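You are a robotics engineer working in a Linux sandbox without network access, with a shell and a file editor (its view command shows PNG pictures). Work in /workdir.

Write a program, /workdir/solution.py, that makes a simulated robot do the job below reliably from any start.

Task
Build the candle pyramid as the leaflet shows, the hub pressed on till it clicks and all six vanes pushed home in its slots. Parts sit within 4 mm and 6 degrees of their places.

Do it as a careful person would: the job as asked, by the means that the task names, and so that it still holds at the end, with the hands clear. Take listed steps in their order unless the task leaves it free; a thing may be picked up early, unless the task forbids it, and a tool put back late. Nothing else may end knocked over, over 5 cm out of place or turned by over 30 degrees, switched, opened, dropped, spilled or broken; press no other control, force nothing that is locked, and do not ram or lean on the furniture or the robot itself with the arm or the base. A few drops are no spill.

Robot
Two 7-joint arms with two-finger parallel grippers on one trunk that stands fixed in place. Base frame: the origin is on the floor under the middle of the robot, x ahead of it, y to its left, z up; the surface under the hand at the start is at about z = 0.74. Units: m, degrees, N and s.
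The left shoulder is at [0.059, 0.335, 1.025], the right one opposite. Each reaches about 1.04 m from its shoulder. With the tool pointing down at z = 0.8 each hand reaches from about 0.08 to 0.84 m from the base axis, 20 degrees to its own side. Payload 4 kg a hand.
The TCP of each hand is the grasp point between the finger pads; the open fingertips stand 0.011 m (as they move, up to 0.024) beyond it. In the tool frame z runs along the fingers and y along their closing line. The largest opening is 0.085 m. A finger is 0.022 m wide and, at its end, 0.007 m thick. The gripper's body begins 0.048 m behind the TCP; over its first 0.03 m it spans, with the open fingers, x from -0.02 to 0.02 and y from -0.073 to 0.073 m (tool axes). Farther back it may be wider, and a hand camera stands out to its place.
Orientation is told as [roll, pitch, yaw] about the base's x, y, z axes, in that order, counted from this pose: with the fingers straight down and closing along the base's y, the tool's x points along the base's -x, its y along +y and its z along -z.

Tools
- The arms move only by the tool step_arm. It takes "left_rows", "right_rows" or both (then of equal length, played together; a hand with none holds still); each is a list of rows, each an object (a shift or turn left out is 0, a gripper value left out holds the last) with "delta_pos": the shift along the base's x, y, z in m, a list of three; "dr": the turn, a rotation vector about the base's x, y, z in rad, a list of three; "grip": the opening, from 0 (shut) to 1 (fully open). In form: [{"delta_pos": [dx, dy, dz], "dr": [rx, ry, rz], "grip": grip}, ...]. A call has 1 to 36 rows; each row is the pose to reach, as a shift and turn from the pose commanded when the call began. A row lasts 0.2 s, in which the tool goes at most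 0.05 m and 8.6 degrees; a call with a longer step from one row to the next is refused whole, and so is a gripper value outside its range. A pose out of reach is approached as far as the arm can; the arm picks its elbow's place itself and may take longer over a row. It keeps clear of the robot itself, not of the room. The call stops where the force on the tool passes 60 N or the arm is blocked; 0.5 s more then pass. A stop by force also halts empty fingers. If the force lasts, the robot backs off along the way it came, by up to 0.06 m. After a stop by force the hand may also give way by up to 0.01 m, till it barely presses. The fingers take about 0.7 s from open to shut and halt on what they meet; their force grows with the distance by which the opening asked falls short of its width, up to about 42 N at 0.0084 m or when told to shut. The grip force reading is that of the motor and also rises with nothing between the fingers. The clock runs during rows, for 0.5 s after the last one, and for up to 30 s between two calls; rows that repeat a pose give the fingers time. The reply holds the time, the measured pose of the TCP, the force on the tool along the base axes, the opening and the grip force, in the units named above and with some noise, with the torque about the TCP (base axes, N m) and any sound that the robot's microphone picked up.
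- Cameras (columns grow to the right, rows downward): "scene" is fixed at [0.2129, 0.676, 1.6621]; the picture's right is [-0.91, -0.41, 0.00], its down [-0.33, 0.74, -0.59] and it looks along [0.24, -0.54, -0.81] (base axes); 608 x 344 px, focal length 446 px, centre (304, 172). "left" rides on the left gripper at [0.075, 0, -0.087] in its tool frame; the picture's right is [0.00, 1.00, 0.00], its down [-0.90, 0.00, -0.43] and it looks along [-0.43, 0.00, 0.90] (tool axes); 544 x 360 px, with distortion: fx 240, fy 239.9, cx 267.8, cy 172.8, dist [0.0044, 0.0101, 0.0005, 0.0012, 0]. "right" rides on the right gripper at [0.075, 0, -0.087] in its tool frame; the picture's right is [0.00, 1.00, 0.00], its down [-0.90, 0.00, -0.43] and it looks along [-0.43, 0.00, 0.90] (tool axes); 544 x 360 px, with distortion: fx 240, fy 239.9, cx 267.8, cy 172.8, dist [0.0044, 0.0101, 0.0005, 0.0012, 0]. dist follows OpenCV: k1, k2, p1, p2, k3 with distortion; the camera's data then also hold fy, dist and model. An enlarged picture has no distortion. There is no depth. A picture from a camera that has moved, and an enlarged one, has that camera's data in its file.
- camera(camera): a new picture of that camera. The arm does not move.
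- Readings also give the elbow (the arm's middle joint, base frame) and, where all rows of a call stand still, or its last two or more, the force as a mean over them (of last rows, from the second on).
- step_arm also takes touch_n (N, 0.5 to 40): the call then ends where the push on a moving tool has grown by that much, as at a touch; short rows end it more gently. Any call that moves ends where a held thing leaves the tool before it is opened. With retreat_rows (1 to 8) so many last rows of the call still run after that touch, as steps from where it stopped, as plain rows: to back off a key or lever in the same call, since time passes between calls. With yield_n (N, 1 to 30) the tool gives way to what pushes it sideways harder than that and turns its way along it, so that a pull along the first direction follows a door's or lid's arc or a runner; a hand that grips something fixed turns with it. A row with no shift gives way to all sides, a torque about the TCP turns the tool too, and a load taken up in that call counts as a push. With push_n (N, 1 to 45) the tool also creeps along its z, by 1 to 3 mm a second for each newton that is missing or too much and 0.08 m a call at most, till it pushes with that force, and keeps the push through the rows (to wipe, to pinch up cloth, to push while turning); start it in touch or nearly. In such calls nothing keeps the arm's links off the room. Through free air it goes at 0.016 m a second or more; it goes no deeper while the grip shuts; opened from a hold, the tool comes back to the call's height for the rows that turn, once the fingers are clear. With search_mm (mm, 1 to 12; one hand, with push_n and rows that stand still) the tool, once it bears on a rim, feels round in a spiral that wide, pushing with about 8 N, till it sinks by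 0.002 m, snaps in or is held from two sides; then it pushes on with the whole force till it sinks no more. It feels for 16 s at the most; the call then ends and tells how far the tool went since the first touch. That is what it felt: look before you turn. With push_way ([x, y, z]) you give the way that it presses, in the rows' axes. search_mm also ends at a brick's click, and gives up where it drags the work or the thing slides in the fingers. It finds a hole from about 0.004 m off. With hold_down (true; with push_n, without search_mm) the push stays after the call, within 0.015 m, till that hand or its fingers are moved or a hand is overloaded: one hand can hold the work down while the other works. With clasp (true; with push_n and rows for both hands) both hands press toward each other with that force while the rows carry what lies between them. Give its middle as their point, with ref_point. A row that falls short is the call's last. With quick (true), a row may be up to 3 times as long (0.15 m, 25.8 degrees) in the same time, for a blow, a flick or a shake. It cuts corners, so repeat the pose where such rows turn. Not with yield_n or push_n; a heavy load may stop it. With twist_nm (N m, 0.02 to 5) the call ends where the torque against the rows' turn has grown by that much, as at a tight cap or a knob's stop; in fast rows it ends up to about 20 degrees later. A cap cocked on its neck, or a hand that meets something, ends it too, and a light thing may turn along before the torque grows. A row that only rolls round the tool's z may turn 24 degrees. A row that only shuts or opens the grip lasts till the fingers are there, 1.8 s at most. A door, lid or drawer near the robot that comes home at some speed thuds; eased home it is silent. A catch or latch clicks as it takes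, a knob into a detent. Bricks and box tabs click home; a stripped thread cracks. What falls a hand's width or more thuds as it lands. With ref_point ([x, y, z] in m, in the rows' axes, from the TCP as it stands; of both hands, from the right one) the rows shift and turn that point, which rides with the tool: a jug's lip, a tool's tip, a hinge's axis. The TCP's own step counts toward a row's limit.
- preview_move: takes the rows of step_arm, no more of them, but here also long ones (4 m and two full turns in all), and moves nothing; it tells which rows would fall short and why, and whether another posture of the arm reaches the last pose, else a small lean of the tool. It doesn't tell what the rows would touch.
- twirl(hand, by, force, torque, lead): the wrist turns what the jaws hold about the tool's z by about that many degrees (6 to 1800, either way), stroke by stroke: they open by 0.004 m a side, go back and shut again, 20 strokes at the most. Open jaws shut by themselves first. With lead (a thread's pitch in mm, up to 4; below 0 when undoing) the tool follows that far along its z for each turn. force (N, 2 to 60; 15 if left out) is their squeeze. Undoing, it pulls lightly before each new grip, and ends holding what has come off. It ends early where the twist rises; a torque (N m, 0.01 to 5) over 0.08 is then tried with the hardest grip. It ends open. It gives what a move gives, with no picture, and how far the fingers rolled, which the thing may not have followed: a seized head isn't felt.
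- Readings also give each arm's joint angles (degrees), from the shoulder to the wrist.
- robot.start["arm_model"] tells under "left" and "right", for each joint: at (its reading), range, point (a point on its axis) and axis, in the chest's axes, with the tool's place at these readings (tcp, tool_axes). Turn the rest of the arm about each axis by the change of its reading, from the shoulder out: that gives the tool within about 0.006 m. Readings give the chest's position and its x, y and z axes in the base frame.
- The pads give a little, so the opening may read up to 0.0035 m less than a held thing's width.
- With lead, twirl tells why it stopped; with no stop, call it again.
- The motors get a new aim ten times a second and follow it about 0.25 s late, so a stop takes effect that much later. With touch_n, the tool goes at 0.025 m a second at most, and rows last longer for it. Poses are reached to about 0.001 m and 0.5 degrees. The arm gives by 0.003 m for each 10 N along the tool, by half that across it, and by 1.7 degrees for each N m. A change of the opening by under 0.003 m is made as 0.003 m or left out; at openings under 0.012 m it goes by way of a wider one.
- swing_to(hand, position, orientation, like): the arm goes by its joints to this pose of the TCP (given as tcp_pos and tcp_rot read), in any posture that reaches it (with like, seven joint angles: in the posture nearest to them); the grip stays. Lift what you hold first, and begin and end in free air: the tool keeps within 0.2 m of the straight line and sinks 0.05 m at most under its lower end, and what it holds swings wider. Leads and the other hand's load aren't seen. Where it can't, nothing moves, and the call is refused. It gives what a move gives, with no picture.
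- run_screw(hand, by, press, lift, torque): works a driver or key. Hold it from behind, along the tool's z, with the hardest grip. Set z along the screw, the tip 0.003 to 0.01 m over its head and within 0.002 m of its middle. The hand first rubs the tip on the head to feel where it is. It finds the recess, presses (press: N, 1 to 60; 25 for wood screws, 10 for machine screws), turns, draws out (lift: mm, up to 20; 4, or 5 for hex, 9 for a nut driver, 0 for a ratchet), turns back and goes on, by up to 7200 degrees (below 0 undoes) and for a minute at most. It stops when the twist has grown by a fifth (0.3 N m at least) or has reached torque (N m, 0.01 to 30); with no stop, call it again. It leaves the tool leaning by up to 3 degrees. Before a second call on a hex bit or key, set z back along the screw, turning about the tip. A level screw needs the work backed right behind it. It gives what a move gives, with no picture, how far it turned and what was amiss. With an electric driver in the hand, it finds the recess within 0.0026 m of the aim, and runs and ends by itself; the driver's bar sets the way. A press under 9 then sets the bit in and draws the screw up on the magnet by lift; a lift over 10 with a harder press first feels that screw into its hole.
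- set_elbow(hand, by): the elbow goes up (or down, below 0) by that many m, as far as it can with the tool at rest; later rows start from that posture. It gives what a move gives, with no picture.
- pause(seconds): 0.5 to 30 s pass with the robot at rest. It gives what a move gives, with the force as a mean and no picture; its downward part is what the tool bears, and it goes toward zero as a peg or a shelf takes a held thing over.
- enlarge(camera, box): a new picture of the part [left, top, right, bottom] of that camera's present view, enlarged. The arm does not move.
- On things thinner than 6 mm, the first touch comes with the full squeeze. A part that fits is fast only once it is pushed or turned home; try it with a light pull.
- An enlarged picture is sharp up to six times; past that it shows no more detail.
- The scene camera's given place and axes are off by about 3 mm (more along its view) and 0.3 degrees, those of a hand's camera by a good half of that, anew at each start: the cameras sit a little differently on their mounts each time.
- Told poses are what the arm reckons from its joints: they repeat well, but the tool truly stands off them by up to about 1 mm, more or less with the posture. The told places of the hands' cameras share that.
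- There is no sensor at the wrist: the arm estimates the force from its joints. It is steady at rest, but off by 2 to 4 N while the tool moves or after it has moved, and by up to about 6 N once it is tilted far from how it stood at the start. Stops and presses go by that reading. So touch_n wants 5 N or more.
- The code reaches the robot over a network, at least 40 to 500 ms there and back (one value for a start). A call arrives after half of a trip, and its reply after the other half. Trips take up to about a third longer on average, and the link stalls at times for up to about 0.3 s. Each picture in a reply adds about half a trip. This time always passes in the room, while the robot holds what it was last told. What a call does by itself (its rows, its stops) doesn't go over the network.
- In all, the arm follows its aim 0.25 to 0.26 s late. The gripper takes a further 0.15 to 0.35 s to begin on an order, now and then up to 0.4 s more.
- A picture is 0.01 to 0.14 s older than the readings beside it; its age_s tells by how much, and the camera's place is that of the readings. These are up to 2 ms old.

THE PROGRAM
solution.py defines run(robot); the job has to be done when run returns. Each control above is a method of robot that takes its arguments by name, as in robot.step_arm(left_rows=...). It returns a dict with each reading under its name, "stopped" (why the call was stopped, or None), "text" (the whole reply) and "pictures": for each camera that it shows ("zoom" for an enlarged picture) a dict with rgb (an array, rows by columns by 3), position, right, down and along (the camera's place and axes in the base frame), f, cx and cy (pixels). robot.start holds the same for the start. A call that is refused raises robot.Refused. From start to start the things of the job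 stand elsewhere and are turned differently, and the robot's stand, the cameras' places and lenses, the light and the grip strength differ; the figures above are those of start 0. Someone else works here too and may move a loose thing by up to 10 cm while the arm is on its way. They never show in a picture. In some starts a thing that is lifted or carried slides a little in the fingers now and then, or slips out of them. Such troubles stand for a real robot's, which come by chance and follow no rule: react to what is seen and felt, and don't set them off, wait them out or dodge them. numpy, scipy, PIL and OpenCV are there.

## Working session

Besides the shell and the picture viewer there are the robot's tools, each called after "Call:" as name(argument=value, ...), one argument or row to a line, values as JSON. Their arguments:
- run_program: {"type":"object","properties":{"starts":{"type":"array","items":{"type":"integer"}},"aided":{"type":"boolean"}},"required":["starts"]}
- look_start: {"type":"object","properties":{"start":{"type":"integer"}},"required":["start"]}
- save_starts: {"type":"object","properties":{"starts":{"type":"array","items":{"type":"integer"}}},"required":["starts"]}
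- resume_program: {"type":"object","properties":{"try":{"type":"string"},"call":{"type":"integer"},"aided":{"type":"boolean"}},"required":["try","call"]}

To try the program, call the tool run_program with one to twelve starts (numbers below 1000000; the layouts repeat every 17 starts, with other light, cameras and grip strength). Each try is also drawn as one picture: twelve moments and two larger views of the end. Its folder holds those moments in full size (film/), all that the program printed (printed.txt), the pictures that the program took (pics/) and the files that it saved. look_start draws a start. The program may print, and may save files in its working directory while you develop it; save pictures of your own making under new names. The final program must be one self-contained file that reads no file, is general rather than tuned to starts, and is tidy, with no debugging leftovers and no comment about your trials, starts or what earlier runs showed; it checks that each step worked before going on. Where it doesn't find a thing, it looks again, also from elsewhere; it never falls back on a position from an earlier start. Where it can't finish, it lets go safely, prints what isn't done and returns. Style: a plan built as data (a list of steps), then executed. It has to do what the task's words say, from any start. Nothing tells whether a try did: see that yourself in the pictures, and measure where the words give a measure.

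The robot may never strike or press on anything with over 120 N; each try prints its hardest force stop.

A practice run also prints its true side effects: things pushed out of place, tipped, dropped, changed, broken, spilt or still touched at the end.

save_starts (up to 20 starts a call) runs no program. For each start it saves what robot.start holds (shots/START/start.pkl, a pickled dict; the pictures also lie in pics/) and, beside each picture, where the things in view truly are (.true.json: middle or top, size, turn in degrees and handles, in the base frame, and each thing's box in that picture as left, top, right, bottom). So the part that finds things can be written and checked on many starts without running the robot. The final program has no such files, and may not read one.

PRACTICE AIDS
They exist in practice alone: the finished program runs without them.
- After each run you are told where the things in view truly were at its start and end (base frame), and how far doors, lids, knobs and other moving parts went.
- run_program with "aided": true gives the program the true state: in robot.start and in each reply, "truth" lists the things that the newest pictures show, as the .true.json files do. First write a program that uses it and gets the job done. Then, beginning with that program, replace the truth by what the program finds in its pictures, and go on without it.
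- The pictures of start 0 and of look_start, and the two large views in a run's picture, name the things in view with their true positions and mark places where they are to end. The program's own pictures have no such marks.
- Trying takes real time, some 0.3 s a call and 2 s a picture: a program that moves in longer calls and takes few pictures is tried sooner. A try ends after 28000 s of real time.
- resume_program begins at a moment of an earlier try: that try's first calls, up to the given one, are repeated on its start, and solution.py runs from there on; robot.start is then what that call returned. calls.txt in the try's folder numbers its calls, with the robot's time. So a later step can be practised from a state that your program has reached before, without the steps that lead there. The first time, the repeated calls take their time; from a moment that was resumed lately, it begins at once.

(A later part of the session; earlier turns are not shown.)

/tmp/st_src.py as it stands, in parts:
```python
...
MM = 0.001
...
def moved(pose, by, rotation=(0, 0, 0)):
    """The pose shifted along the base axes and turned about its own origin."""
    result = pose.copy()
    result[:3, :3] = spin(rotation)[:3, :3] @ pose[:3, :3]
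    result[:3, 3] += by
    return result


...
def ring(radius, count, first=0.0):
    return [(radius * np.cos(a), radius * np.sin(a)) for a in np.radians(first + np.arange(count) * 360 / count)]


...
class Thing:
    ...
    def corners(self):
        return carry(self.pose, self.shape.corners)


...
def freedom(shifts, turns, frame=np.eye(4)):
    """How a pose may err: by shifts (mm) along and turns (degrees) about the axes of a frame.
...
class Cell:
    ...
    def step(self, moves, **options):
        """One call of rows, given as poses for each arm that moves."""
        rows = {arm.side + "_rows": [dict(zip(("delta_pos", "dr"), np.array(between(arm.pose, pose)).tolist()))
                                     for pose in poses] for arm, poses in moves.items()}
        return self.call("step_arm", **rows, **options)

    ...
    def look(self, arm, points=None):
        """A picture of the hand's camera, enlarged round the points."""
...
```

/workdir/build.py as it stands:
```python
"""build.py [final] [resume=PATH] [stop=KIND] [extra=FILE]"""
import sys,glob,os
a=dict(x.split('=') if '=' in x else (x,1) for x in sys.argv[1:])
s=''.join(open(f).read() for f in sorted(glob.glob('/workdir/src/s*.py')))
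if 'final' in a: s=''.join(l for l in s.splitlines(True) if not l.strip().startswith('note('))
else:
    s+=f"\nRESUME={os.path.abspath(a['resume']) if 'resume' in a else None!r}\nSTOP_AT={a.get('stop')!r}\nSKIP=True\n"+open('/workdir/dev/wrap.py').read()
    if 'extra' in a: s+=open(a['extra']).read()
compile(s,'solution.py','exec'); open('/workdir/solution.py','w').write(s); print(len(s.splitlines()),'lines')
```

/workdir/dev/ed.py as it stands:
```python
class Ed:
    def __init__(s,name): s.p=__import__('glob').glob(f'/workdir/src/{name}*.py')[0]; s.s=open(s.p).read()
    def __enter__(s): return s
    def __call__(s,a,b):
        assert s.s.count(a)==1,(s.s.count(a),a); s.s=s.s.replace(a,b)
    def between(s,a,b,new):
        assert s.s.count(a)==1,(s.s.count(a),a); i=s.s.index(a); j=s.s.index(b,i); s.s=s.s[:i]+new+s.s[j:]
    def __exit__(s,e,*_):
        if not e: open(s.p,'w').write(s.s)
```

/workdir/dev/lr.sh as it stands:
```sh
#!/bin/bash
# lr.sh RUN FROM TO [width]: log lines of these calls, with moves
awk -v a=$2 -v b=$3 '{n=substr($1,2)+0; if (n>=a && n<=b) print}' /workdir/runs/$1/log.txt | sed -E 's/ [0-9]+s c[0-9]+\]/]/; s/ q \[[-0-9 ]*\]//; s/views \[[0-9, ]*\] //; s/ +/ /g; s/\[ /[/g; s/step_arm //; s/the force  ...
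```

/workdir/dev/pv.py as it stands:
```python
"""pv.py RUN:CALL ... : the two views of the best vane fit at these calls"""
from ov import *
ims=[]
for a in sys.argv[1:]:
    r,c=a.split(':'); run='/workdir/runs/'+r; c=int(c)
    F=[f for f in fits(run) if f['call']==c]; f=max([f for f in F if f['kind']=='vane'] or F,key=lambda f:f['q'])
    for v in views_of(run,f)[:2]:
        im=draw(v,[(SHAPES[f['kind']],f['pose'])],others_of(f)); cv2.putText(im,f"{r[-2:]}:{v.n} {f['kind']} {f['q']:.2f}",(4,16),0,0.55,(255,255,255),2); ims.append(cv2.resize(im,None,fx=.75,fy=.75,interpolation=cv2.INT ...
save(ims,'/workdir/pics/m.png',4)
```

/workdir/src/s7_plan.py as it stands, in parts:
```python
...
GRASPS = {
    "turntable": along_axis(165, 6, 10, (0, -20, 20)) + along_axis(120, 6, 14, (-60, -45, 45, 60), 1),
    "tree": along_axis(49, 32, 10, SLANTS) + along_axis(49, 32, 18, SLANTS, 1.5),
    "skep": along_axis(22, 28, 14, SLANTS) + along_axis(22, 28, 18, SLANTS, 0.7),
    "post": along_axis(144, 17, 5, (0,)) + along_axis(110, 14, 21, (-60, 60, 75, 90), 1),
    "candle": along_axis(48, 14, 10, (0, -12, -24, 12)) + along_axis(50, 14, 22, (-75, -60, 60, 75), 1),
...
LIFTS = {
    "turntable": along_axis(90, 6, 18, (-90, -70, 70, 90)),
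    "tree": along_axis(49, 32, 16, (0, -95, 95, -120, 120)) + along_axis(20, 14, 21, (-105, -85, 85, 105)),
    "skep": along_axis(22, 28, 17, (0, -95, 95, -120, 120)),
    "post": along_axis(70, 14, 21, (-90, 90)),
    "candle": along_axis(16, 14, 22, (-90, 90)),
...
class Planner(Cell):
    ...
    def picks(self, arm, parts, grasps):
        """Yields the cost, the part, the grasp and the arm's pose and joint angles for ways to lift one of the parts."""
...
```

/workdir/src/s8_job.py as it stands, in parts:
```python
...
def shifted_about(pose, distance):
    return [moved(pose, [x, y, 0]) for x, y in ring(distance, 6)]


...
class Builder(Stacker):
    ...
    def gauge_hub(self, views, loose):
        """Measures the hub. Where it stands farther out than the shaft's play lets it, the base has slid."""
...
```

```bash
cd /workdir/dev && python3 pv.py 030_start42:152 030_start42:158 030_start42:172 030_start42:178 2>&1 | tail -3; cat ../src/s3*.py
```

```text
# ---------------------------------------------------------------- measuring by edges

MOUNTING = [1.5, 1.5, 2.5], [0.2, 0.2, 0.2]
POSTURE_ERROR = 0.5 * MM


class Thing:
    """Something on the table: its kind, its pose, what carries it, and whether it has been built in."""

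    def __init__(self, kind, pose, shape=None, host=None):
        self.kind, self.pose, self.shape, self.host = kind, pose, shape or SHAPES[kind], host
        self.built, self.sure = False, True

    def middle(self):
        return carry(self.pose, self.shape.middle)

    def corners(self):
        return carry(self.pose, self.shape.corners)


def camera_pose(picture):
    axes = np.column_stack([picture[name] for name in ("right", "down", "along")])
    return moved(np.eye(4), picture["position"], Rotation.from_matrix(axes).as_rotvec())


def hidden(points, eye, things):
    """Which of the points lie behind one of the things."""
    behind, sight = np.zeros(len(points), bool), unit(points - eye)
    for thing in things:
        offset = thing.middle() - eye
        near = ~behind & (offset @ offset - (sight @ offset) ** 2 < thing.shape.reach ** 2)
        if near.any():
            back, skin = inverse(thing.pose), 4e-4 * (thing.kind == "hand")
            behind[near] = thing.shape.hides(carry(back, points[near] - sight[near] * 0.002), carry(back, eye), skin)
    return behind


class View:
    """An enlarged picture together with the camera that took it and the hands as they stood."""

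    def __init__(self, picture, side, correction, hands):
        self.told = camera_pose(picture)
        self.camera = self.told @ correction
        self.f, self.centre = picture["f"], np.array([picture["cx"], picture["cy"]]) - 0.5
        self.rgb = np.asarray(picture["rgb"], np.uint8)
        self.size = np.array(self.rgb.shape[1::-1])
        self.side, self.hands = side, hands

    def project(self, points):
        """The pixels and the depths of points of the base frame."""
        local = (points - self.camera[:3, 3]) @ self.camera[:3, :3]
        depth = np.maximum(local[..., 2], 1e-3)
        return self.centre + self.f * local[..., :2] / depth[..., None], depth

    def on_level(self, pixels, z):
        """Where the rays of the pixels meet a level."""
        rays = np.c_[(pixels - self.centre) / self.f, np.ones(len(pixels))] @ self.camera[:3, :3].T
        return self.camera[:3, 3] + rays * ((z - self.camera[2, 3]) / np.minimum(rays[:, 2:], -1e-3))

    def contains(self, pixels, border):
        return np.all((pixels >= border) & (pixels <= self.size - 1 - border), axis=-1)


def sample(image, pixels):
    flat = pixels.reshape(-1, pixels.shape[-2], 2).astype(np.float32)
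    values = cv2.remap(image, flat, None, cv2.INTER_LINEAR, borderMode=cv2.BORDER_REPLICATE)
    return values.reshape(pixels.shape[:-1] + image.shape[2:])


class Scan:
    """The edge strengths that a view shows across the edges of a shape, within some reach of them."""

    STEPS = 16

    def __init__(self, view, shape, pose, others, reach):
        eye = carry(inverse(pose), view.camera[:3, 3])
        pixel = length(eye - shape.middle) / view.f
        local, tangents = shape.edges(eye, max(5 * pixel, shape.reach / 45))
        points, tangents = carry(pose, local), tangents @ pose[:3, :3].T
        pixels, depth = view.project(points)
        along = view.project(points + 1e-4 * tangents)[0] - pixels
        keep = view.contains(pixels, 3) & (np.linalg.norm(along, axis=1) * depth / view.f > 2e-5)
        keep[keep] = ~hidden(points[keep], view.camera[:3, 3], [*view.hands, *others])
        self.points, self.pixels, depth, along = points[keep], pixels[keep], depth[keep], unit(along[keep])
        self.across = along[:, ::-1] * [-1, 1]
        flat = (self.pixels - view.centre) / view.f
        self.normals = np.c_[self.across, -np.sum(self.across * flat, axis=1)] @ view.camera[:3, :3].T
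        stride = np.maximum(reach / self.STEPS * view.f / depth, 0.4)
        self.step = stride * depth / view.f
        self.strength = np.zeros((len(depth), 2 * self.STEPS + 1), np.float32)
        if len(depth):
            blur = max(0.8, 0.6 * float(np.median(stride)))
            image = cv2.GaussianBlur(np.log(view.rgb.astype(np.float32) + 25), (0, 0), blur)
            offsets = np.arange(-self.STEPS, self.STEPS + 1) * stride[:, None]
            line = self.pixels[:, None] + offsets[..., None] * self.across[:, None]
            half = (blur * self.across)[:, None]
            change = sum(sample(image, line + k * along[:, None] + half) - sample(image, line + k * along[:, None] - half)
                         for k in (-2, 0, 2)) / 3
            grey = change.mean(axis=2, keepdims=True)
            self.strength = np.sqrt(grey[..., 0] ** 2 + 4 * np.mean((change - grey) ** 2, axis=2))
            self.strength *= view.contains(line, 1)

    def peaks(self):
        """For each step of each line the offset of the edge that is there, and its worth from 0 to 1."""
        before, here, after = self.strength[:, :-2], self.strength[:, 1:-1], self.strength[:, 2:]
        fine = 0.5 * (before - after) / np.minimum(before - 2 * here + after, -1e-9)
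        offsets = (np.arange(1 - self.STEPS, self.STEPS) + np.clip(fine, -0.5, 0.5)) * self.step[:, None]
        worth = np.maximum(here - 0.025, 0)
        return offsets, np.where((here >= before) & (here > after), worth / (worth + 0.08), 0)


class Match:
    """The result of a fit: the pose, the share of its edges that were seen, and how sure it is."""

    def __init__(self, pose, quality, count, covariance):
        self.pose, self.quality, self.count, self.covariance = pose, quality, count, covariance


def freedom(shifts, turns, frame=np.eye(4)):
    """How a pose may err: by shifts (mm) along and turns (degrees) about the axes of a frame.

    The columns are the twists about the base's origin for one standard deviation of each.
    """
    axes, origin = frame[:3, :3], frame[:3, 3]
    sliding = np.r_[axes * np.array(shifts) * MM, np.zeros((3, 3))]
    turning = np.r_[np.cross(origin, axes.T).T, axes] * np.radians(turns)
    return np.c_[sliding, turning]


def twisted(pose, twist, centre):
    """The pose after a twist about the base's origin, carried out about a point near the thing."""
    return shift(*(centre + twist[:3] + np.cross(twist[3:], centre))) @ spin(twist[3:]) @ shift(*-centre) @ pose


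def best_guess(scans, slopes, rng):
    """The errors, in standard deviations, that put the most edges of a model on edges of the pictures."""
    offsets, worth = (np.concatenate(part) for part in zip(*(scan.peaks() for scan in scans)))
    step = np.concatenate([scan.step for scan in scans])
    chosen = rng.permutation(len(step))[:260]
    offsets, worth, step, slopes = offsets[chosen], worth[chosen], step[chosen], slopes[chosen]
    grid = np.arange(-4 * Scan.STEPS, 4 * Scan.STEPS + 1) / 2
    apart = (grid[None, :, None] - (offsets / step[:, None])[:, None]).astype(np.float32) ** 2
    rows, tries = np.arange(len(step)), rng.normal(size=(900, slopes.shape[1])) * 1.3
    for width in (2.5, 1.8, 1.3, 1.0, 0.7):
        table = np.max(worth[:, None].astype(np.float32) * np.exp(-apart / (2 * width ** 2)), axis=2)
        index = np.clip(np.rint(2 * (tries @ slopes.T) / step + 4 * Scan.STEPS), 0, len(grid) - 1).astype(int)
        score = table[rows, index].mean(axis=1) - 0.002 * np.sum(tries ** 2, axis=1)
        elite = tries[np.argsort(-score)[:40]]
        spread = elite[rng.integers(40, size=600)] - elite[rng.integers(40, size=600)]
        tries = np.r_[elite, elite[rng.integers(12, size=600)] + 0.5 * spread]
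    return elite[0]


def edge_equations(scans, slopes, error, width):
    """The distance from each model edge to its likeliest picture edge, with a weight."""
    offsets, worth = (np.concatenate(part) for part in zip(*(scan.peaks() for scan in scans)))
    step = np.concatenate([scan.step for scan in scans])
    width = np.maximum(width, 1.5 * step)
    misses = offsets - (slopes @ error)[:, None]
    likely = worth / (1 + (misses / width[:, None]) ** 2) ** 2
    rows, best = np.arange(len(step)), likely.argmax(axis=1)
    return misses[rows, best], likely[rows, best], width


def fit(shape, pose, views, loose, others=(), reach=0.005):
    """Fits the edges of a shape to the views, starting at a pose that may err as `loose` says.

    Among several views each may be off a little by itself, as the arm's posture makes it.
    """
    count, start, centre = loose.shape[1], pose, carry(pose, shape.middle)
    own = np.split(np.eye(3 * len(views)) * POSTURE_ERROR * (len(views) > 1), len(views))
    total, rng = np.zeros(count + 3 * len(views)), np.random.default_rng(0)
    for stage, span in enumerate([reach] * (reach > 0.0035) + [min(reach, 0.003), 0.0012]):
        scans = [Scan(view, shape, moved(pose, off @ total[count:]), others, span) for view, off in zip(views, own)]
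        slopes = np.concatenate([np.c_[np.c_[scan.normals, np.cross(scan.points, scan.normals)] @ loose, scan.normals @ off]
                                 for scan, off in zip(scans, own)])
        if len(slopes) < 15:
            return Match(start, 0.0, len(slopes), loose @ loose.T)
        error = np.zeros_like(total)
        if stage == 0:
            error[:count] = best_guess(scans, slopes[:, :count], rng)
        for width in span * np.array([0.25, 0.25, 0.18, 0.18, 0.14, 0.14]):
            misses, weights, widths = edge_equations(scans, slopes, error, width)
            trust = weights / widths ** 2 * min(1.0, 60 / len(slopes))
            information = slopes.T @ (slopes * trust[:, None]) + np.eye(len(total))
            error += np.linalg.solve(information, slopes.T @ (trust * misses) - (total + error))
        total += error
        pose = twisted(start, loose @ total[:count], centre)
    covariance = loose @ np.linalg.inv(information)[:count, :count] @ loose.T
    return Match(pose, float(np.mean(np.minimum(weights / 0.5, 1))), len(slopes), covariance)


def mounting_errors(base, views):
    """The base's pose and each camera's error on its mount, from views of the base per hand."""
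    errors = {side: np.eye(4) for side in views}
    for reach in (0.007, 0.003):
        information, pull = np.eye(6 + 6 * len(views)), np.zeros(6 + 6 * len(views))
        standing = freedom([5, 5, 1], [0.1, 0.1, 2], base)
        for k, side in enumerate(views):
            own = slice(6 + 6 * k, 12 + 6 * k)
            so_far = np.concatenate(between(np.eye(4), errors[side]))
            pull[own] = -so_far / np.diag(freedom(*MOUNTING))
            for view in views[side]:
                view.camera = view.told @ errors[side]
                match = fit(SHAPES["base"], base, [view], freedom([2.5] * 3, [0.6, 0.6, 1], base), reach=reach)
                if match.quality > 0.3:
                    by, rotation = between(base, match.pose)
                    slopes = np.zeros((6, len(pull)))
                    slopes[:, :6] = standing
                    slopes[:, own] = -freedom(*MOUNTING, view.camera)
                    posture = freedom([0.3] * 3, [0.03] * 3, view.camera)
                    trust = slopes.T @ np.linalg.inv(match.covariance + posture @ posture.T)
                    information += trust @ slopes
                    pull += trust @ np.r_[by - np.cross(rotation, base[:3, 3]), rotation]
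        solution = np.linalg.solve(information, pull).reshape(-1, 6)
        base = twisted(base, standing @ solution[0], base[:3, 3])
        for side, error in zip(views, solution[1:]):
            errors[side] = errors[side] @ moved(np.eye(4), *np.split(freedom(*MOUNTING) @ error, 2))
    for side in views:
        for view in views[side]:
            view.camera = view.told @ errors[side]
    return base, errors
```

View /workdir/pics/m.png

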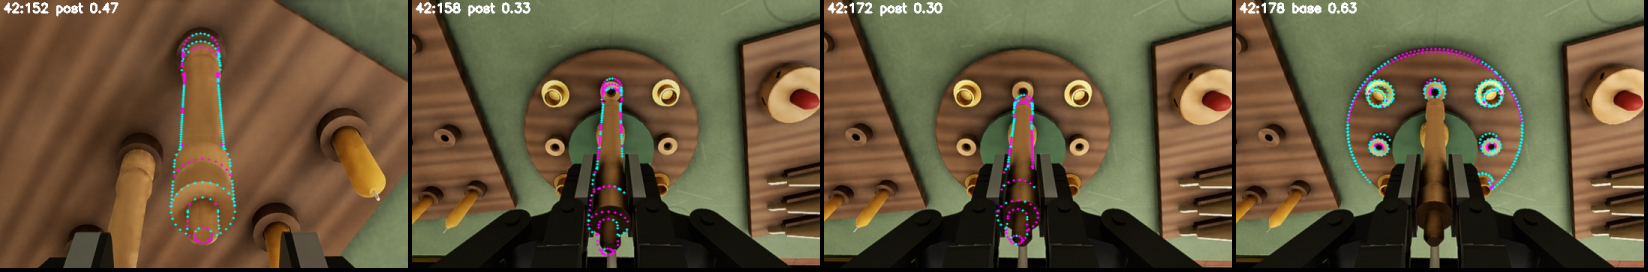

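```bash
cd /workdir; for s in 41 42 43 44 45 46 47 48; do grep -h "mounting_errors" runs/030_start$s/log.txt | cut -d']' -f2- | sed 's/array//g' | cut -c1-220; grep -h "find_in_hand.*post" runs/030_start$s/log.txt | sed -E 's/.*q ([0-9.]+) n ([0-9]+).*moved \[ *([-0-9.]+) +([-0-9.]+) +([-0-9.]+) *\].*/\1(\3 \4 \5)/' | tr '\n' ' '; echo; grep -h "touch post" runs/030_start$s/log.txt | sed -E 's/.*touch post//' | tr '\n' ' '; echo; done; cat dev/pv.py | head -40
```

```text
 mounting_errors [493.56 -45.39 738.91] tilt 0.1@38 yaw 0.2 {'left': ([ 1.72, -0.24,  0.17,  0.01,  0.05, -0.06]), 'right': ([-0.3 , -0.45, -2.45,  0.14, -0.1 ,  0.06])}
0.54(-0.17 -0.14 -0.62) 0.47(1.35 0.09 0.77) 0.39(8.51 -4.35 -1.27) 0.44(0.53 0.76 1.51) 
 [-0.05 -0.08 -0.67]  [ 0.67 -0.76 -0.31]  [ 0.48 -0.71 -0.55]  [ 0.14 -0.83  1.22] 
 mounting_errors [496.05   0.41 742.09] tilt 0.0@20 yaw 1.8 {'left': ([ 1.44,  1.67, -5.77, -0.06,  0.09,  0.06]), 'right': ([ 0.42, -0.04,  0.55,  0.1 , -0.03, -0.  ])}
0.33(5.94 -1.15 0.82) 0.30(-30.1 0.04 8.63) 0.30(-0.42 -1.12 -0.24) 0.43(-0.85 -1.22 0.82) 0.53(-1.11 0.15 2.23) 0.48(-1.46 -0.34 0.94) 0.47(-4.67 -1.35 -16.74) 0.34(1.78 -1.92 -0.54) 0.34(-0.93 -1.71 -1.02) 0.30(-4.08 -3.52 -1.68) 0.45(0.16 -0.49 -0.19) 0.30(-4.43 -3.17 -7.64) 
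 [1.5  0.49 0.52]  [ 0.63 -0.04 -2.97]  [ 0.77  0.12 -2.45]  [ 0.6  -0.22 -6.04]  [-0.1  -0.29 10.21]  [0.58 0.3  9.95]  [-0.57  0.04  9.05] 
 mounting_errors [494.33  56.   738.81] tilt 0.0@-138 yaw 1.3 {'left': ([ 1.44,  2.07, -3.36, -0.15,  0.05,  0.14]), 'right': ([ 0.45, -1.52, -0.05, -0.01,  0.05, -0.07])}
0.37(4.13 -5.61 -1.03) 0.53(1.17 0.34 0.61) 0.52(0.71 0.05 -0.34) 0.56(0.33 0.54 -1.88) 
 [ 0.11 -0.76  0.2 ]  [-0.22 -0.43  0.26]  [ 0.2  -0.15 -0.02]  [-0.23 -0.03 -0.64] 
 mounting_errors [426.34 -38.02 739.14] tilt 0.1@-25 yaw 0.0 {'left': ([-0.89, -0.13, -4.56, -0.12, -0.13,  0.01]), 'right': ([0.3 , 1.25, 0.83, 0.03, 0.02, 0.02])}
0.65(0.65 0.63 1.51) 0.58(0.11 0.98 1.04) 0.57(-0.54 0.82 0.23) 0.58(0.31 1.01 0.15) 
 [ 0.03 -0.44  0.22]  [ 0.11 -0.53  0.06]  [ 0.45 -0.48 -0.49]  [-0.28 -0.03 -1.03] 
 mounting_errors [537.43 -16.16 740.31] tilt 0.0@52 yaw -6.6 {'left': ([ 0.61,  1.46, -1.55, -0.05,  0.03, -0.02]), 'right': ([ 1.33,  2.24, -2.4 , -0.02,  0.09,  0.11])}
0.61(0.68 -0.84 2.3) 0.61(0.05 0.05 -0.16) 0.57(0.43 -0.46 1.47) 0.60(-1.61 -1.02 0.12) 
 [ 0.42 -0.21 -0.9 ]  [ 0.25 -0.22 -0.84]  [ 0.22 -0.65 -0.65]  [ 0.04 -0.01 -1.28] 
 mounting_errors [521.08  35.8  740.13] tilt 0.1@159 yaw -7.0 {'left': ([-0.05,  2.62, -0.9 , -0.09, -0.18, -0.09]), 'right': ([ 0.03,  1.37, -3.38, -0.07, -0.06,  0.04])}
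0.57(-0.41 -0.78 0.18) 0.61(0.56 0.4 -0.23) 0.56(0.9 -0.52 1.75) 0.56(-1.26 -1.05 -1.37) 
 [ 0.35  0.06 -1.19]  [ 0.25 -0.26 -1.21]  [ 0.34  0.11 -1.09]  [ 0.3  -0.47 -0.2 ] 
 mounting_errors [416.26 -49.77 741.29] tilt 0.0@-10 yaw 8.1 {'left': ([-0.3 ,  0.64, -1.36, -0.03, -0.01,  0.  ]), 'right': ([-0.5 , -0.73, -3.57,  0.04,  0.01, -0.04])}
0.56(-0.03 -1.07 2.7) 0.51(-0.61 -0.85 0.58) 0.45(-1.57 -0.34 0.44) 0.55(-0.92 0.05 -0.25) 
 [ 0.05 -0.07 -0.51]  [ 0.32 -0.85 -1.08]  [ 0.48 -0.38 -0.83]  [ 0.11  0.32 -1.79] 
 mounting_errors [520.37 -29.48 741.09] tilt 0.0@100 yaw 3.8 {'left': ([-0.12,  1.27, -1.3 ,  0.02,  0.02, -0.02]), 'right': ([ 0.85, -0.34, -3.28,  0.11, -0.03, -0.  ])}
0.42(-0.47 -0.7 0.7) 0.57(2.76 0.11 0.85) 0.56(-0.58 -0.19 -0.15) 0.39(0.5 -0.9 1.24) 0.40(-0.98 -0.57 0.85) 0.46(-2.36 -0.4 0.52) 
 [ 0.52 -0.21 12.07]  [-0.05 -0.08  0.07]  [ 0.14 -0.03 -0.05]  [ 0.06  0.04 -0.5 ]  [-0.29  0.47 -1.42] 
"""pv.py RUN:CALL ... : the two views of the best vane fit at these calls"""
from ov import *
ims=[]
for a in sys.argv[1:]:
    r,c=a.split(':'); run='/workdir/runs/'+r; c=int(c)
    F=[f for f in fits(run) if f['call']==c]; f=max([f for f in F if f['kind']=='vane'] or F,key=lambda f:f['q'])
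    for v in views_of(run,f)[:2]:
        im=draw(v,[(SHAPES[f['kind']],f['pose'])],others_of(f)); cv2.putText(im,f"{r[-2:]}:{v.n} {f['kind']} {f['q']:.2f}",(4,16),0,0.55,(255,255,255),2); ims.append(cv2.resize(im,None,fx=.75,fy=.75,interpolation=cv2.INTER_AREA))
save(ims,'/workdir/pics/m.png',4)
```

```bash
cd /workdir; dev/lr.sh 030_start42 440 470 160 | head -34; dev/lr.sh 030_start42 885 930 170 | grep -v "\] \. " 
```

```text
[440] fit candle q 0.91 n 143 moved [-0.72 0.06 0.38] [-0.68 -0.3 0. ] -> [431.86 61.07 760.84] tilt 0.7@109 yaw 31.8
[440] left at [-0.64 -0.02 0.38] tilt 0.7@82 yaw 0.0
[440] ===== STEP hub
[441] . left 11 [0.4746 0.0426 1.0441] [0.1 -24.9 -60.1] F [-0.8 -1.4 -0.2] w 0.0244 
[443] . left 21 [0.4468 -0.003 1.0753] [-4.7 17.3 153.8] F [-0.5 0.1 0.7] w 0.0244 
[444] . left 19 [0.4212 -0.0421 1.1025] [0.1 -25.2 30.0] F [-0.1 -0.2 0.9] w 0.0244 
[445] fit_turned turntable q 0.60 n 500 moved [-1.1 -0.42 -0.5 ] [-0.18 0.08 -0.63] -> [496.7 -0.48 758.95] tilt 0.2@67 yaw 2.4
[445] fit cross q 0.71 n 868 moved [-0.85 -0.18 -1.41] [-0.1 0.16 0.05] -> [495.95 0.67 921.56] tilt 0.1@-171 yaw 1.7
[446] . left 16 [0.4539 0.4721 1.1772] [-0.2 0.1 119.8] F [-1.2 -0.2 -0.4] w 0.0244 
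[447] . swing_to left 0 {'hand': 'left'} [0.4539 0.472 1.1764] [0.2 -0.1 119.8] F [-2.2 0.0 -1.5] w 0.0244 
[448] . right 11 [0.5495 -0.2279 0.9017] [0.0 -4.8 -120.2] F [-1.0 0.2 -0.2] w 0.0237 
[450] . right 11 [0.5666 -0.3144 0.8326] [0.5 44.6 -89.8] F [-0.7 0.4 -1.0] w 0.0237 
[451] score hub 2.10
[451] search hub 16 [566.17 -197.41 761.85] tilt 6.3@-146 yaw -138.1
[451] identify hub q 0.84 n 503 moved [0.93 0.8 -4.34] [-0.57 6.53 -54.37] -> [564.91 -198.04 757.37] tilt 0.2@-117 yaw 167.4
[451] GRASP right hub [564.91 -198.04 757.37] tilt 0.2@-117 yaw 167.4 lean 0 vs axis 0 cost 0.2 room 18
[452] . right 1 0.4235294117647059 [0.5664 -0.3143 0.8331] [0.4 44.9 -89.5] F [-0.6 0.4 -0.9] w 0.0363 
[453] . right 14 [0.5644 -0.1982 0.8756] [0.1 0.3 -147.6] F [-0.7 0.0 -0.6] w 0.0363 
[454] fit hub q 0.92 n 417 moved [-0.14 0.76 -0.2 ] [-0.24 0.18 0.58] -> [564.7 -197.38 757.17] tilt 0.1@39 yaw 168.0
[455] . right 3 [0.5651 -0.1972 0.8473] [-0.1 -0.2 -147.1] F [-0.3 -0.2 1.3] w 0.0363 
[456] . right 4 {'touch_n': 10} [0.5648 -0.1976 0.8055] [-0.1 -0.2 -147.1] F [-0.3 0.1 0.5] w 0.0363 
[457] . right 1 0.0 [0.5648 -0.1976 0.8056] [-0.1 -0.2 -147.1] F [-0.3 0.1 0.4] w 0.0 
[457] TROUBLE the hub is not in the fingers | in check_hold < grasp < _logged_grasp < fetch < carry_out < wor
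[457] RECOVER False
[458] . right 1 0.0 [0.5648 -0.1976 0.8056] [-0.1 -0.2 -147.1] F [-0.4 0.1 0.5] w 0.0 
[459] . left 1 0.40470588235294114 [0.4538 0.4723 1.1764] [0.2 -0.1 119.8] F [-1.4 0.5 0.3] w 0.0345 
[460] . right 1 0.11764705882352941 [0.5648 -0.1976 0.8056] [-0.1 -0.2 -147.1] F [-0.4 0.1 0.4] w 0.0099 
[461] . right 13 [0.4535 -0.4712 1.1773] [0.1 -0.3 -120.1] F [-0.4 1.0 -0.2] w 0.0099 
[461] ===== STEP hub
[462] . left 1 1.0 [0.4538 0.4722 1.1764] [0.2 -0.1 119.8] F [-1.1 -1.0 0.8] w 0.0851 
[463] . left 7 [0.4562 0.2576 1.1103] [0.0 22.3 96.4] F [-0.9 -1.7 -0.4] w 0.0851 
[465] . left 13 [0.6057 0.3112 1.1055] [0.1 6.7 24.6] F [-2.5 0.2 0.9] w 0.0851 
[467] . left 8 [0.3891 0.1806 1.1216] [-0.1 5.3 -2.4] F [-0.9 -0.3 -0.8] w 0.0851 
[469] . left 17 [0.4539 0.472 1.1763] [0.1 0.3 119.7] F [-0.9 0.6 -0.4] w 0.0851 
[885] press 15.0 mm 25.6 N side 7.4 hub [1.2 1.6 -0.1]
[886] press 14.6 mm 31.1 N side 10.7 hub [1.2 1.3 -0.1]
[887] press 8.6 mm 25.6 N side 1.5 hub [0.1 1.2 0.7]
[888] press 8.7 mm 30.6 N side 3.2 hub [1. 1.7 0.8]
[889] press 9.1 mm 34.2 N side 3.6 hub [1.6 1. 0.8]
[890] eased [-0.2 0.4 -0.7] [0. 0.9 0. ] [0.3 -0.2 0.7]
[893] fit hub q 0.43 n 236 moved [1.27 -0.53 0.12] [0.5 -1.03 3.73] -> [510.52 8. 950.7 ] tilt 2.0@-155 yaw -146.2
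[893] fit hub q 0.43 n 235 moved [-4.34 -0.13 0.48] [1.11 -2.01 3.13] -> [511.32 8.67 951.08] tilt 3.2@-152 yaw -146.8
[893] fit hub q 0.42 n 240 moved [-1.43 -5.02 0.65] [1.4 -1.74 -1.53] -> [511.15 9.04 951.24] tilt 3.1@-148 yaw -151.5
[893] fit hub q 0.36 n 239 moved [3.76 -4.86 0.87] [0.61 -0.54 3.38] -> [509.8 8.91 951.44] tilt 1.6@-145 yaw -146.6
[893] fit hub q 0.32 n 232 moved [6.33 -1.07 -0.02] [-0.1 0.32 0.72] -> [509.02 7.18 950.54] tilt 0.5@-162 yaw -149.2
[893] fit hub q 0.38 n 231 moved [3.76 3.56 -0.23] [-0.81 -0.17 1.95] -> [509.66 6.33 950.34] tilt 1.1@153 yaw -148.0
[893] fit hub q 0.42 n 236 moved [-1.34 3.8 -0.6 ] [0.18 -0.87 3.51] -> [510.85 7. 949.98] tilt 1.8@-163 yaw -146.4
[893] fit vane q 0.72 n 311 moved [1.76 -0.23 -1.89] [0.39 -2.19 1.31] -> [500.3 1.36 962.55] tilt 46.4@129 yaw -144.8
[893] fit vane q 0.43 n 347 moved [1.45 -1.32 -1.25] [0.4 -1.89 1.51] -> [494.91 -2.92 962.76] tilt 46.2@129 yaw -144.7
[893] fit vane q 0.38 n 367 moved [2.34 -1.46 -0.81] [0.49 -1.68 1.65] -> [490.75 -6.29 962.87] tilt 46.0@129 yaw -144.5
[893] fit vane q 0.30 n 379 moved [3.21 -1.59 -0.34] [0.05 -0.82 2.51] -> [486.22 -9.09 962.24] tilt 45.8@129 yaw -143.7
[893] vane rel [-1.23 -0.29 0.24] [0.88 1.42 -1.46] 0.72 yaw -144.8
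[895] ===== STEP vane
[897] GRASP right vane [389.74 -356. 762.8 ] tilt 90.0@-163 yaw -73.0 lean 30 vs axis 90 cost 0.8 room 18
[900] fit vane q 0.79 n 205 moved [-0.83 -1.32 -0.47] [0.1 0.06 -0.15] -> [389.03 -357.27 762.45] tilt 90.0@-163 yaw -73.1
[907] TROUBLE the hub is not where it was | in gauge_hub < gauge_rotor < take_knob < slot_in < carry_out < 
[907] gauge_rotor[6] hub q 0.21 n 145 moved [0.56 7.43 0.04] [-0.04 0.12 -0.16] -> [517.02 15.42 950.74] tilt 0.1@17 yaw -145.0
[907] RECOVER False
[912] ===== STEP vane
[924] score base 1.41
[924] search base 16 [463.53 320.11 740. ] tilt 0.0@0 yaw -124.9
[924] fit base q 0.20 n 539 moved [2.59 2.67 -0.03] [-0. -0. -0.5] -> [510.82 9.41 742.83] tilt 0.1@3 yaw 1.3
[924] fit base q 0.10 n 1810 moved [-1.02 -1.17 0. ] [0. 0. 0.27] -> [462.51 318.94 740. ] tilt 0.0@-15 yaw -124.6
[924] fit base q 0.11 n 1765 moved [-0.58 -0.34 0.01] [0. -0. 0.59] -> [446.2 325.16 740.01] tilt 0.0@-104 yaw -153.6
[924] fit base q 0.12 n 1782 moved [2.87 -0.05 -0. ] [-0. 0. -0.58] -> [471.68 319.29 740. ] tilt 0.0@3 yaw 50.8
[924] fit base q 0.11 n 1586 moved [2.22 0.64 0.01] [0. 0. 0.58] -> [513.48 260.85 740.01] tilt 0.0@-37 yaw 56.4
[924] fit base q 0.09 n 1640 moved [0.21 -0.36 -0.01] [-0. 0. 0.1] -> [459.54 293.32 739.99] tilt 0.0@50 yaw -39.6
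[924] fit base q 0.09 n 1705 moved [-0.05 0.78 0. ] [-0. -0. -0.09] -> [463.71 303.37 740. ] tilt 0.0@161 yaw 18.5
[927] TROUBLE the hub is not where it was | in gauge_hub < gauge_rotor < take_knob < slot_in < carry_out < 
[927] gauge_rotor[6] hub q 0.31 n 146 moved [3.06 5.69 0.13] [-0.13 0.12 0.1 ] -> [522.12 16.28 950.81] tilt 0.2@48 yaw -145.3
[927] RECOVER False
[930] ===== STEP vane
```

```bash
cd /workdir; dev/lr.sh 030_start48 96 235 170 | grep -v "\] \. " | head -60; cd dev; python3 pv.py 030_start48:116 030_start48:154 030_start48:166 2>&1 | tail -3
```

```text
[96] fit tree q 0.66 n 207 moved [-0.49 0.24 0.84] [-0.01 -0.72 -0. ] -> [489.99 -32.44 784.69] tilt 0.9@-178 yaw -116.3
[96] left at [-0.18 -0.17 0.85] tilt 0.7@-64 yaw -0.0
[96] ===== STEP skep
[101] fit_turned turntable q 0.74 n 738 moved [-0.14 1.66 -0.17] [-0.02 -0.14 -0.55] -> [520.18 -29.07 758.77] tilt 0.1@173 yaw -176.8
[106] score skep 2.73
[106] search skep 16 [515.45 276.28 756.62] tilt 8.8@-99 yaw -130.7
[106] identify skep q 0.53 n 598 moved [0.26 0.95 1.22] [0.54 12.54 -165.28] -> [515.23 273.81 757.58] tilt 0.2@122 yaw 63.9
[106] GRASP left skep [515.23 273.81 757.58] tilt 0.2@122 yaw 63.9 lean 30 vs axis 30 cost 1.4 room 18
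[109] fit skep q 0.84 n 598 moved [-0.16 -0.97 -0.21] [-0.09 -0.12 0. ] -> [515.12 272.81 757.37] tilt 0.4@130 yaw 63.9
[116] TROUBLE the skep is not seen in the fingers | in find_in_hand < sight < <lambda> < bring < build_in < carry_o
[116] find_in_hand[34] skep q 0.21 n 293 moved [-0.29 -0.2 2.98] [9.01 -15.61 -0.44] -> [555.74 -23.57 817.03] tilt 18.2@-150 yaw 166.1
[116] RECOVER False
[118] ===== STEP skep
[122] fit_turned turntable q 0.72 n 747 moved [-0.33 -0.09 -0.15] [0.04 -0.17 0.08] -> [520.18 -29.09 758.62] tilt 0.2@-167 yaw -176.7
[123] TROUBLE the left hand did not get through: stopped in row 10 (left hand): the held thing left the tool; the commanded pose is now the measured one | in play < go_to
[123] RECOVER False
[127] ===== STEP skep
[143] score skep 4.99
[143] search skep 16 [479.45 233.77 768.45] tilt 80.5@128 yaw -157.9
[147] fit_turned turntable q 0.66 n 758 moved [-0.59 0.49 -0.1 ] [0.04 0.07 -0.16] -> [519.46 -28.53 758.52] tilt 0.1@-29 yaw -176.9
[154] score skep 1.65
[154] search skep 16 [461.32 243.96 752.09] tilt 25.3@42 yaw 23.3
[154] identify skep q 0.70 n 687 moved [-1.8 -1.76 -3.54] [-73.47 32.16 69.66] -> [475.61 228.8 771.69] tilt 98.5@115 yaw -60.4
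[154] TROUBLE no grasp of the skep is free | in fetch < carry_out < work < run < run < <module> < _run_code 
[154] RECOVER False
[156] ===== STEP skep
[160] fit_turned turntable q 0.76 n 755 moved [0.23 -0.02 -0.02] [0. -0.08 0.02] -> [519.83 -28.54 758.5 ] tilt 0.1@-177 yaw -176.9
[166] score skep 1.66
[166] search skep 16 [473.95 227.72 770.31] tilt 96.1@111 yaw -150.3
[166] identify skep q 0.69 n 774 moved [0.02 -0.01 0.05] [11.56 -32.42 7.64] -> [475.13 228.32 771.18] tilt 98.3@115 yaw -75.4
[166] TROUBLE no grasp of the skep is free | in fetch < carry_out < work < run < run < <module> < _run_code 
[166] RECOVER True
[168] ===== STEP skep
[172] fit_turned turntable q 0.74 n 758 moved [0.04 -0.2 -0.01] [-0.01 -0.14 0.08] -> [520.12 -28.75 758.49] tilt 0.1@177 yaw -176.8
[177] score skep 1.93
[177] search skep 16 [462.74 255.86 749.54] tilt 27.1@-64 yaw -30.7
[177] identify skep q 0.66 n 696 moved [-0.66 1.48 -0.5 ] [-75.72 67.47 130.01] -> [475.6 228.59 771.85] tilt 98.4@115 yaw -60.3
[177] TROUBLE no grasp of the skep is free | in fetch < carry_out < work < run < run < <module> < _run_code 
[177] RECOVER False
[178] ===== STEP skep
[182] fit_turned turntable q 0.64 n 676 moved [-0.24 -0.4 0.03] [0.13 -0.14 -0.26] -> [520.13 -28.92 758.51] tilt 0.2@-137 yaw -177.0
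[189] score skep 1.93
[189] search skep 16 [464.57 241.47 750.81] tilt 22.0@63 yaw 23.6
[189] identify skep q 0.74 n 652 moved [-1.96 -0.43 -2.35] [-77.12 37.58 61.92] -> [475.5 228.62 772.04] tilt 98.3@115 yaw -60.2
[189] GRASP left skep [475.5 228.62 772.04] tilt 98.3@115 yaw -60.2 lean 15 vs axis 95 cost 4.1 room 9
[192] fit skep q 0.83 n 607 moved [0.21 0.07 0.32] [-0.21 -0.11 -0.06] -> [475.69 228.69 772.45] tilt 98.6@115 yaw -60.3
[197] find_in_hand[1] skep q 0.66 n 601 moved [-0.22 -0.18 -0.61] [0.04 0.09 -0.23] -> [475.68 228.16 807.14] tilt 98.4@115 yaw -60.3
[202] TROUBLE the skep has to be grasped anew | in hand_over < carry_out < work < run < run < <module> < _run_c
[202] RECOVER False
[204] ===== STEP skep
[208] fit_turned turntable q 0.74 n 748 moved [-0.33 -0.08 0.01] [0.06 -0.13 0.24] -> [520.05 -28.88 758.52] tilt 0.1@-156 yaw -176.8
[212] score skep 1.72
[212] search skep 16 [331.59 -66.94 740.53] tilt 15.4@19 yaw 14.7
[212] identify skep q 0.48 n 606 moved [-2.14 2.54 -7.29] [-8.09 86.26 -47.22] -> [315.69 -52.33 757.65] tilt 98.4@-28 yaw -139.9
[217] TROUBLE the right hand did not get through: None | in play < look_from < peer < look_round < inspect < fetch < car
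[218] score skep 2.81
[218] search skep 16 [317.73 -57.51 764.94] tilt 114.7@-19 yaw 87.0
[218] identify skep q 0.41 n 1351 moved [-2.11 1.2 -1.89] [-71.86 15.57 13.76] -> [315.23 -52.68 756.91] tilt 98.0@-28 yaw -138.9
[218] GRASP right skep [315.23 -52.68 756.91] tilt 98.0@-28 yaw -138.9 lean 53 vs axis 45 cost 2.6 room 18
[223] fit skep q 0.77 n 611 moved [0.75 -0.33 0.22] [0.22 0.5 -0.28] -> [316.06 -52.93 757.33] tilt 98.5@-28 yaw -140.5
```

View /workdir/pics/m.png

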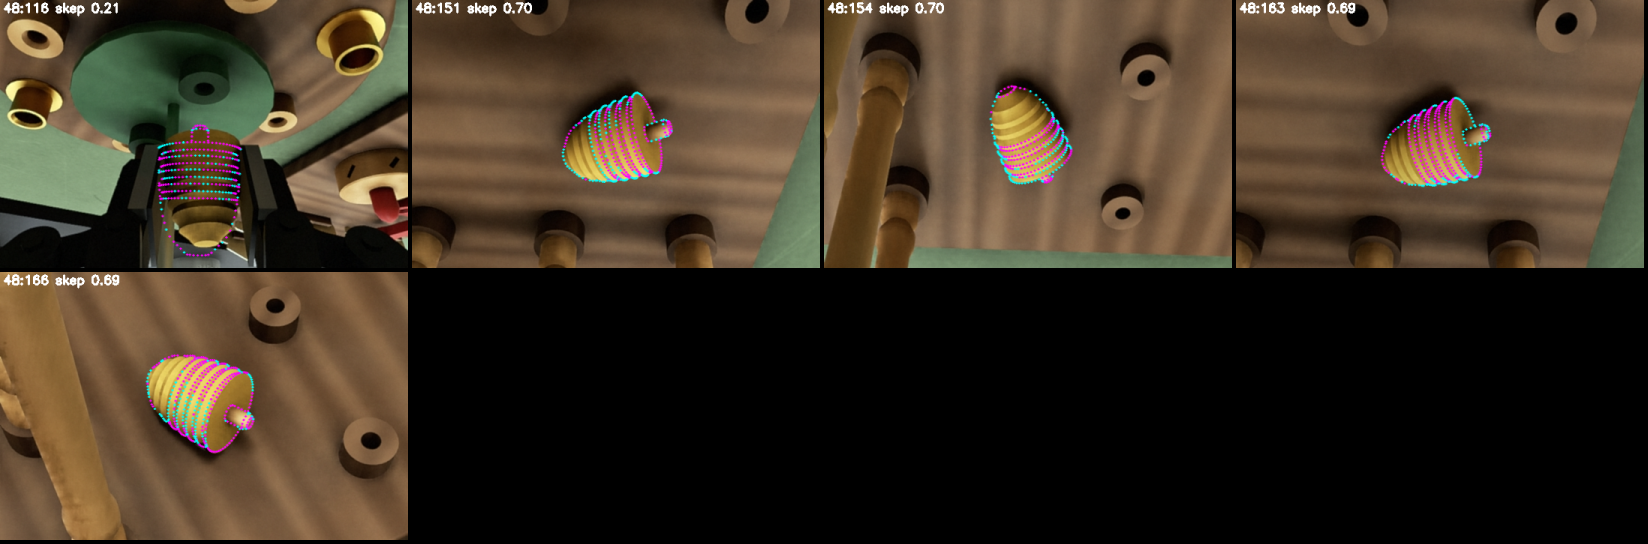

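```bash
cd /workdir/dev && python3 - <<'E'
from ed import Ed
with Ed('s7') as r:
    r('''    def picks(self, arm, parts, grasps):''','''    def picks(self, arm, parts, grasps, tries=12):''')
    r('''ways_out, self.things), 12):''','''ways_out, self.things), tries):''')
    r('''        for cost, part, grasp, _, _ in self.picks(arm, parts, GRASPS[step.kind] + LIFTS.get(step.kind, [])):''',
      '''        for cost, part, grasp, _, _ in self.picks(arm, parts, GRASPS[step.kind] + LIFTS.get(step.kind, []), 50):''')
with Ed('s8') as r:
    r('''def shifted_about(pose, distance):
    return [moved(pose, [x, y, 0]) for x, y in ring(distance, 6)]''','''def shifted_about(pose, *distances):
    return [moved(pose, [x, y, 0]) for distance in distances for x, y in ring(distance, int(distance / MM))]''')
    r('''        views = [self.look(arm, np.r_[part.corners(), around])]
''','''        corners = part.corners()
        views = [self.look(arm, np.r_[corners[corners[:, 2] < corners[:, 2].min() + 0.1], around])]
''')
    r('''    def gauge_hub(self, views, loose):''','''    def gauge_hub(self, views, loose, strays=(0.006,)):''')
    r('''shifted_about(before, 0.006)):''','''shifted_about(before, *strays)):''')
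    r('''        self.gauge_hub(views, freedom([2, 2, 0.5], [0.5, 0.5, 1], hub.pose))
''','''        self.gauge_hub(views, freedom([2, 2, 0.5], [0.5, 0.5, 1], hub.pose), (0.006, 0.014, 0.022))
''')
    r('''ring(0.04 if part.shape.reach < 0.05 else 0.08, 8)''','''ring(0.08 if part.kind in ("turntable", "cross") else 0.05, 8)''')
E
cd .. && python3 build.py && cd dev && (timeout 280 python3 fake.py 65 2>&1 | tail -3 & timeout 280 python3 fake.py L13 2>&1 | tail -3; wait)
```

```text
2379 lines
65 ok sim 1101s cpu 54s grasps 19
    1x post: the left hand finds no way out: park < fetch < carry_out < work < trial < w
L13 ok sim 1177s cpu 71s grasps 22
    2x skep: the skep has to be grasped anew: hand_over < carry_out < work < trial < wor
```

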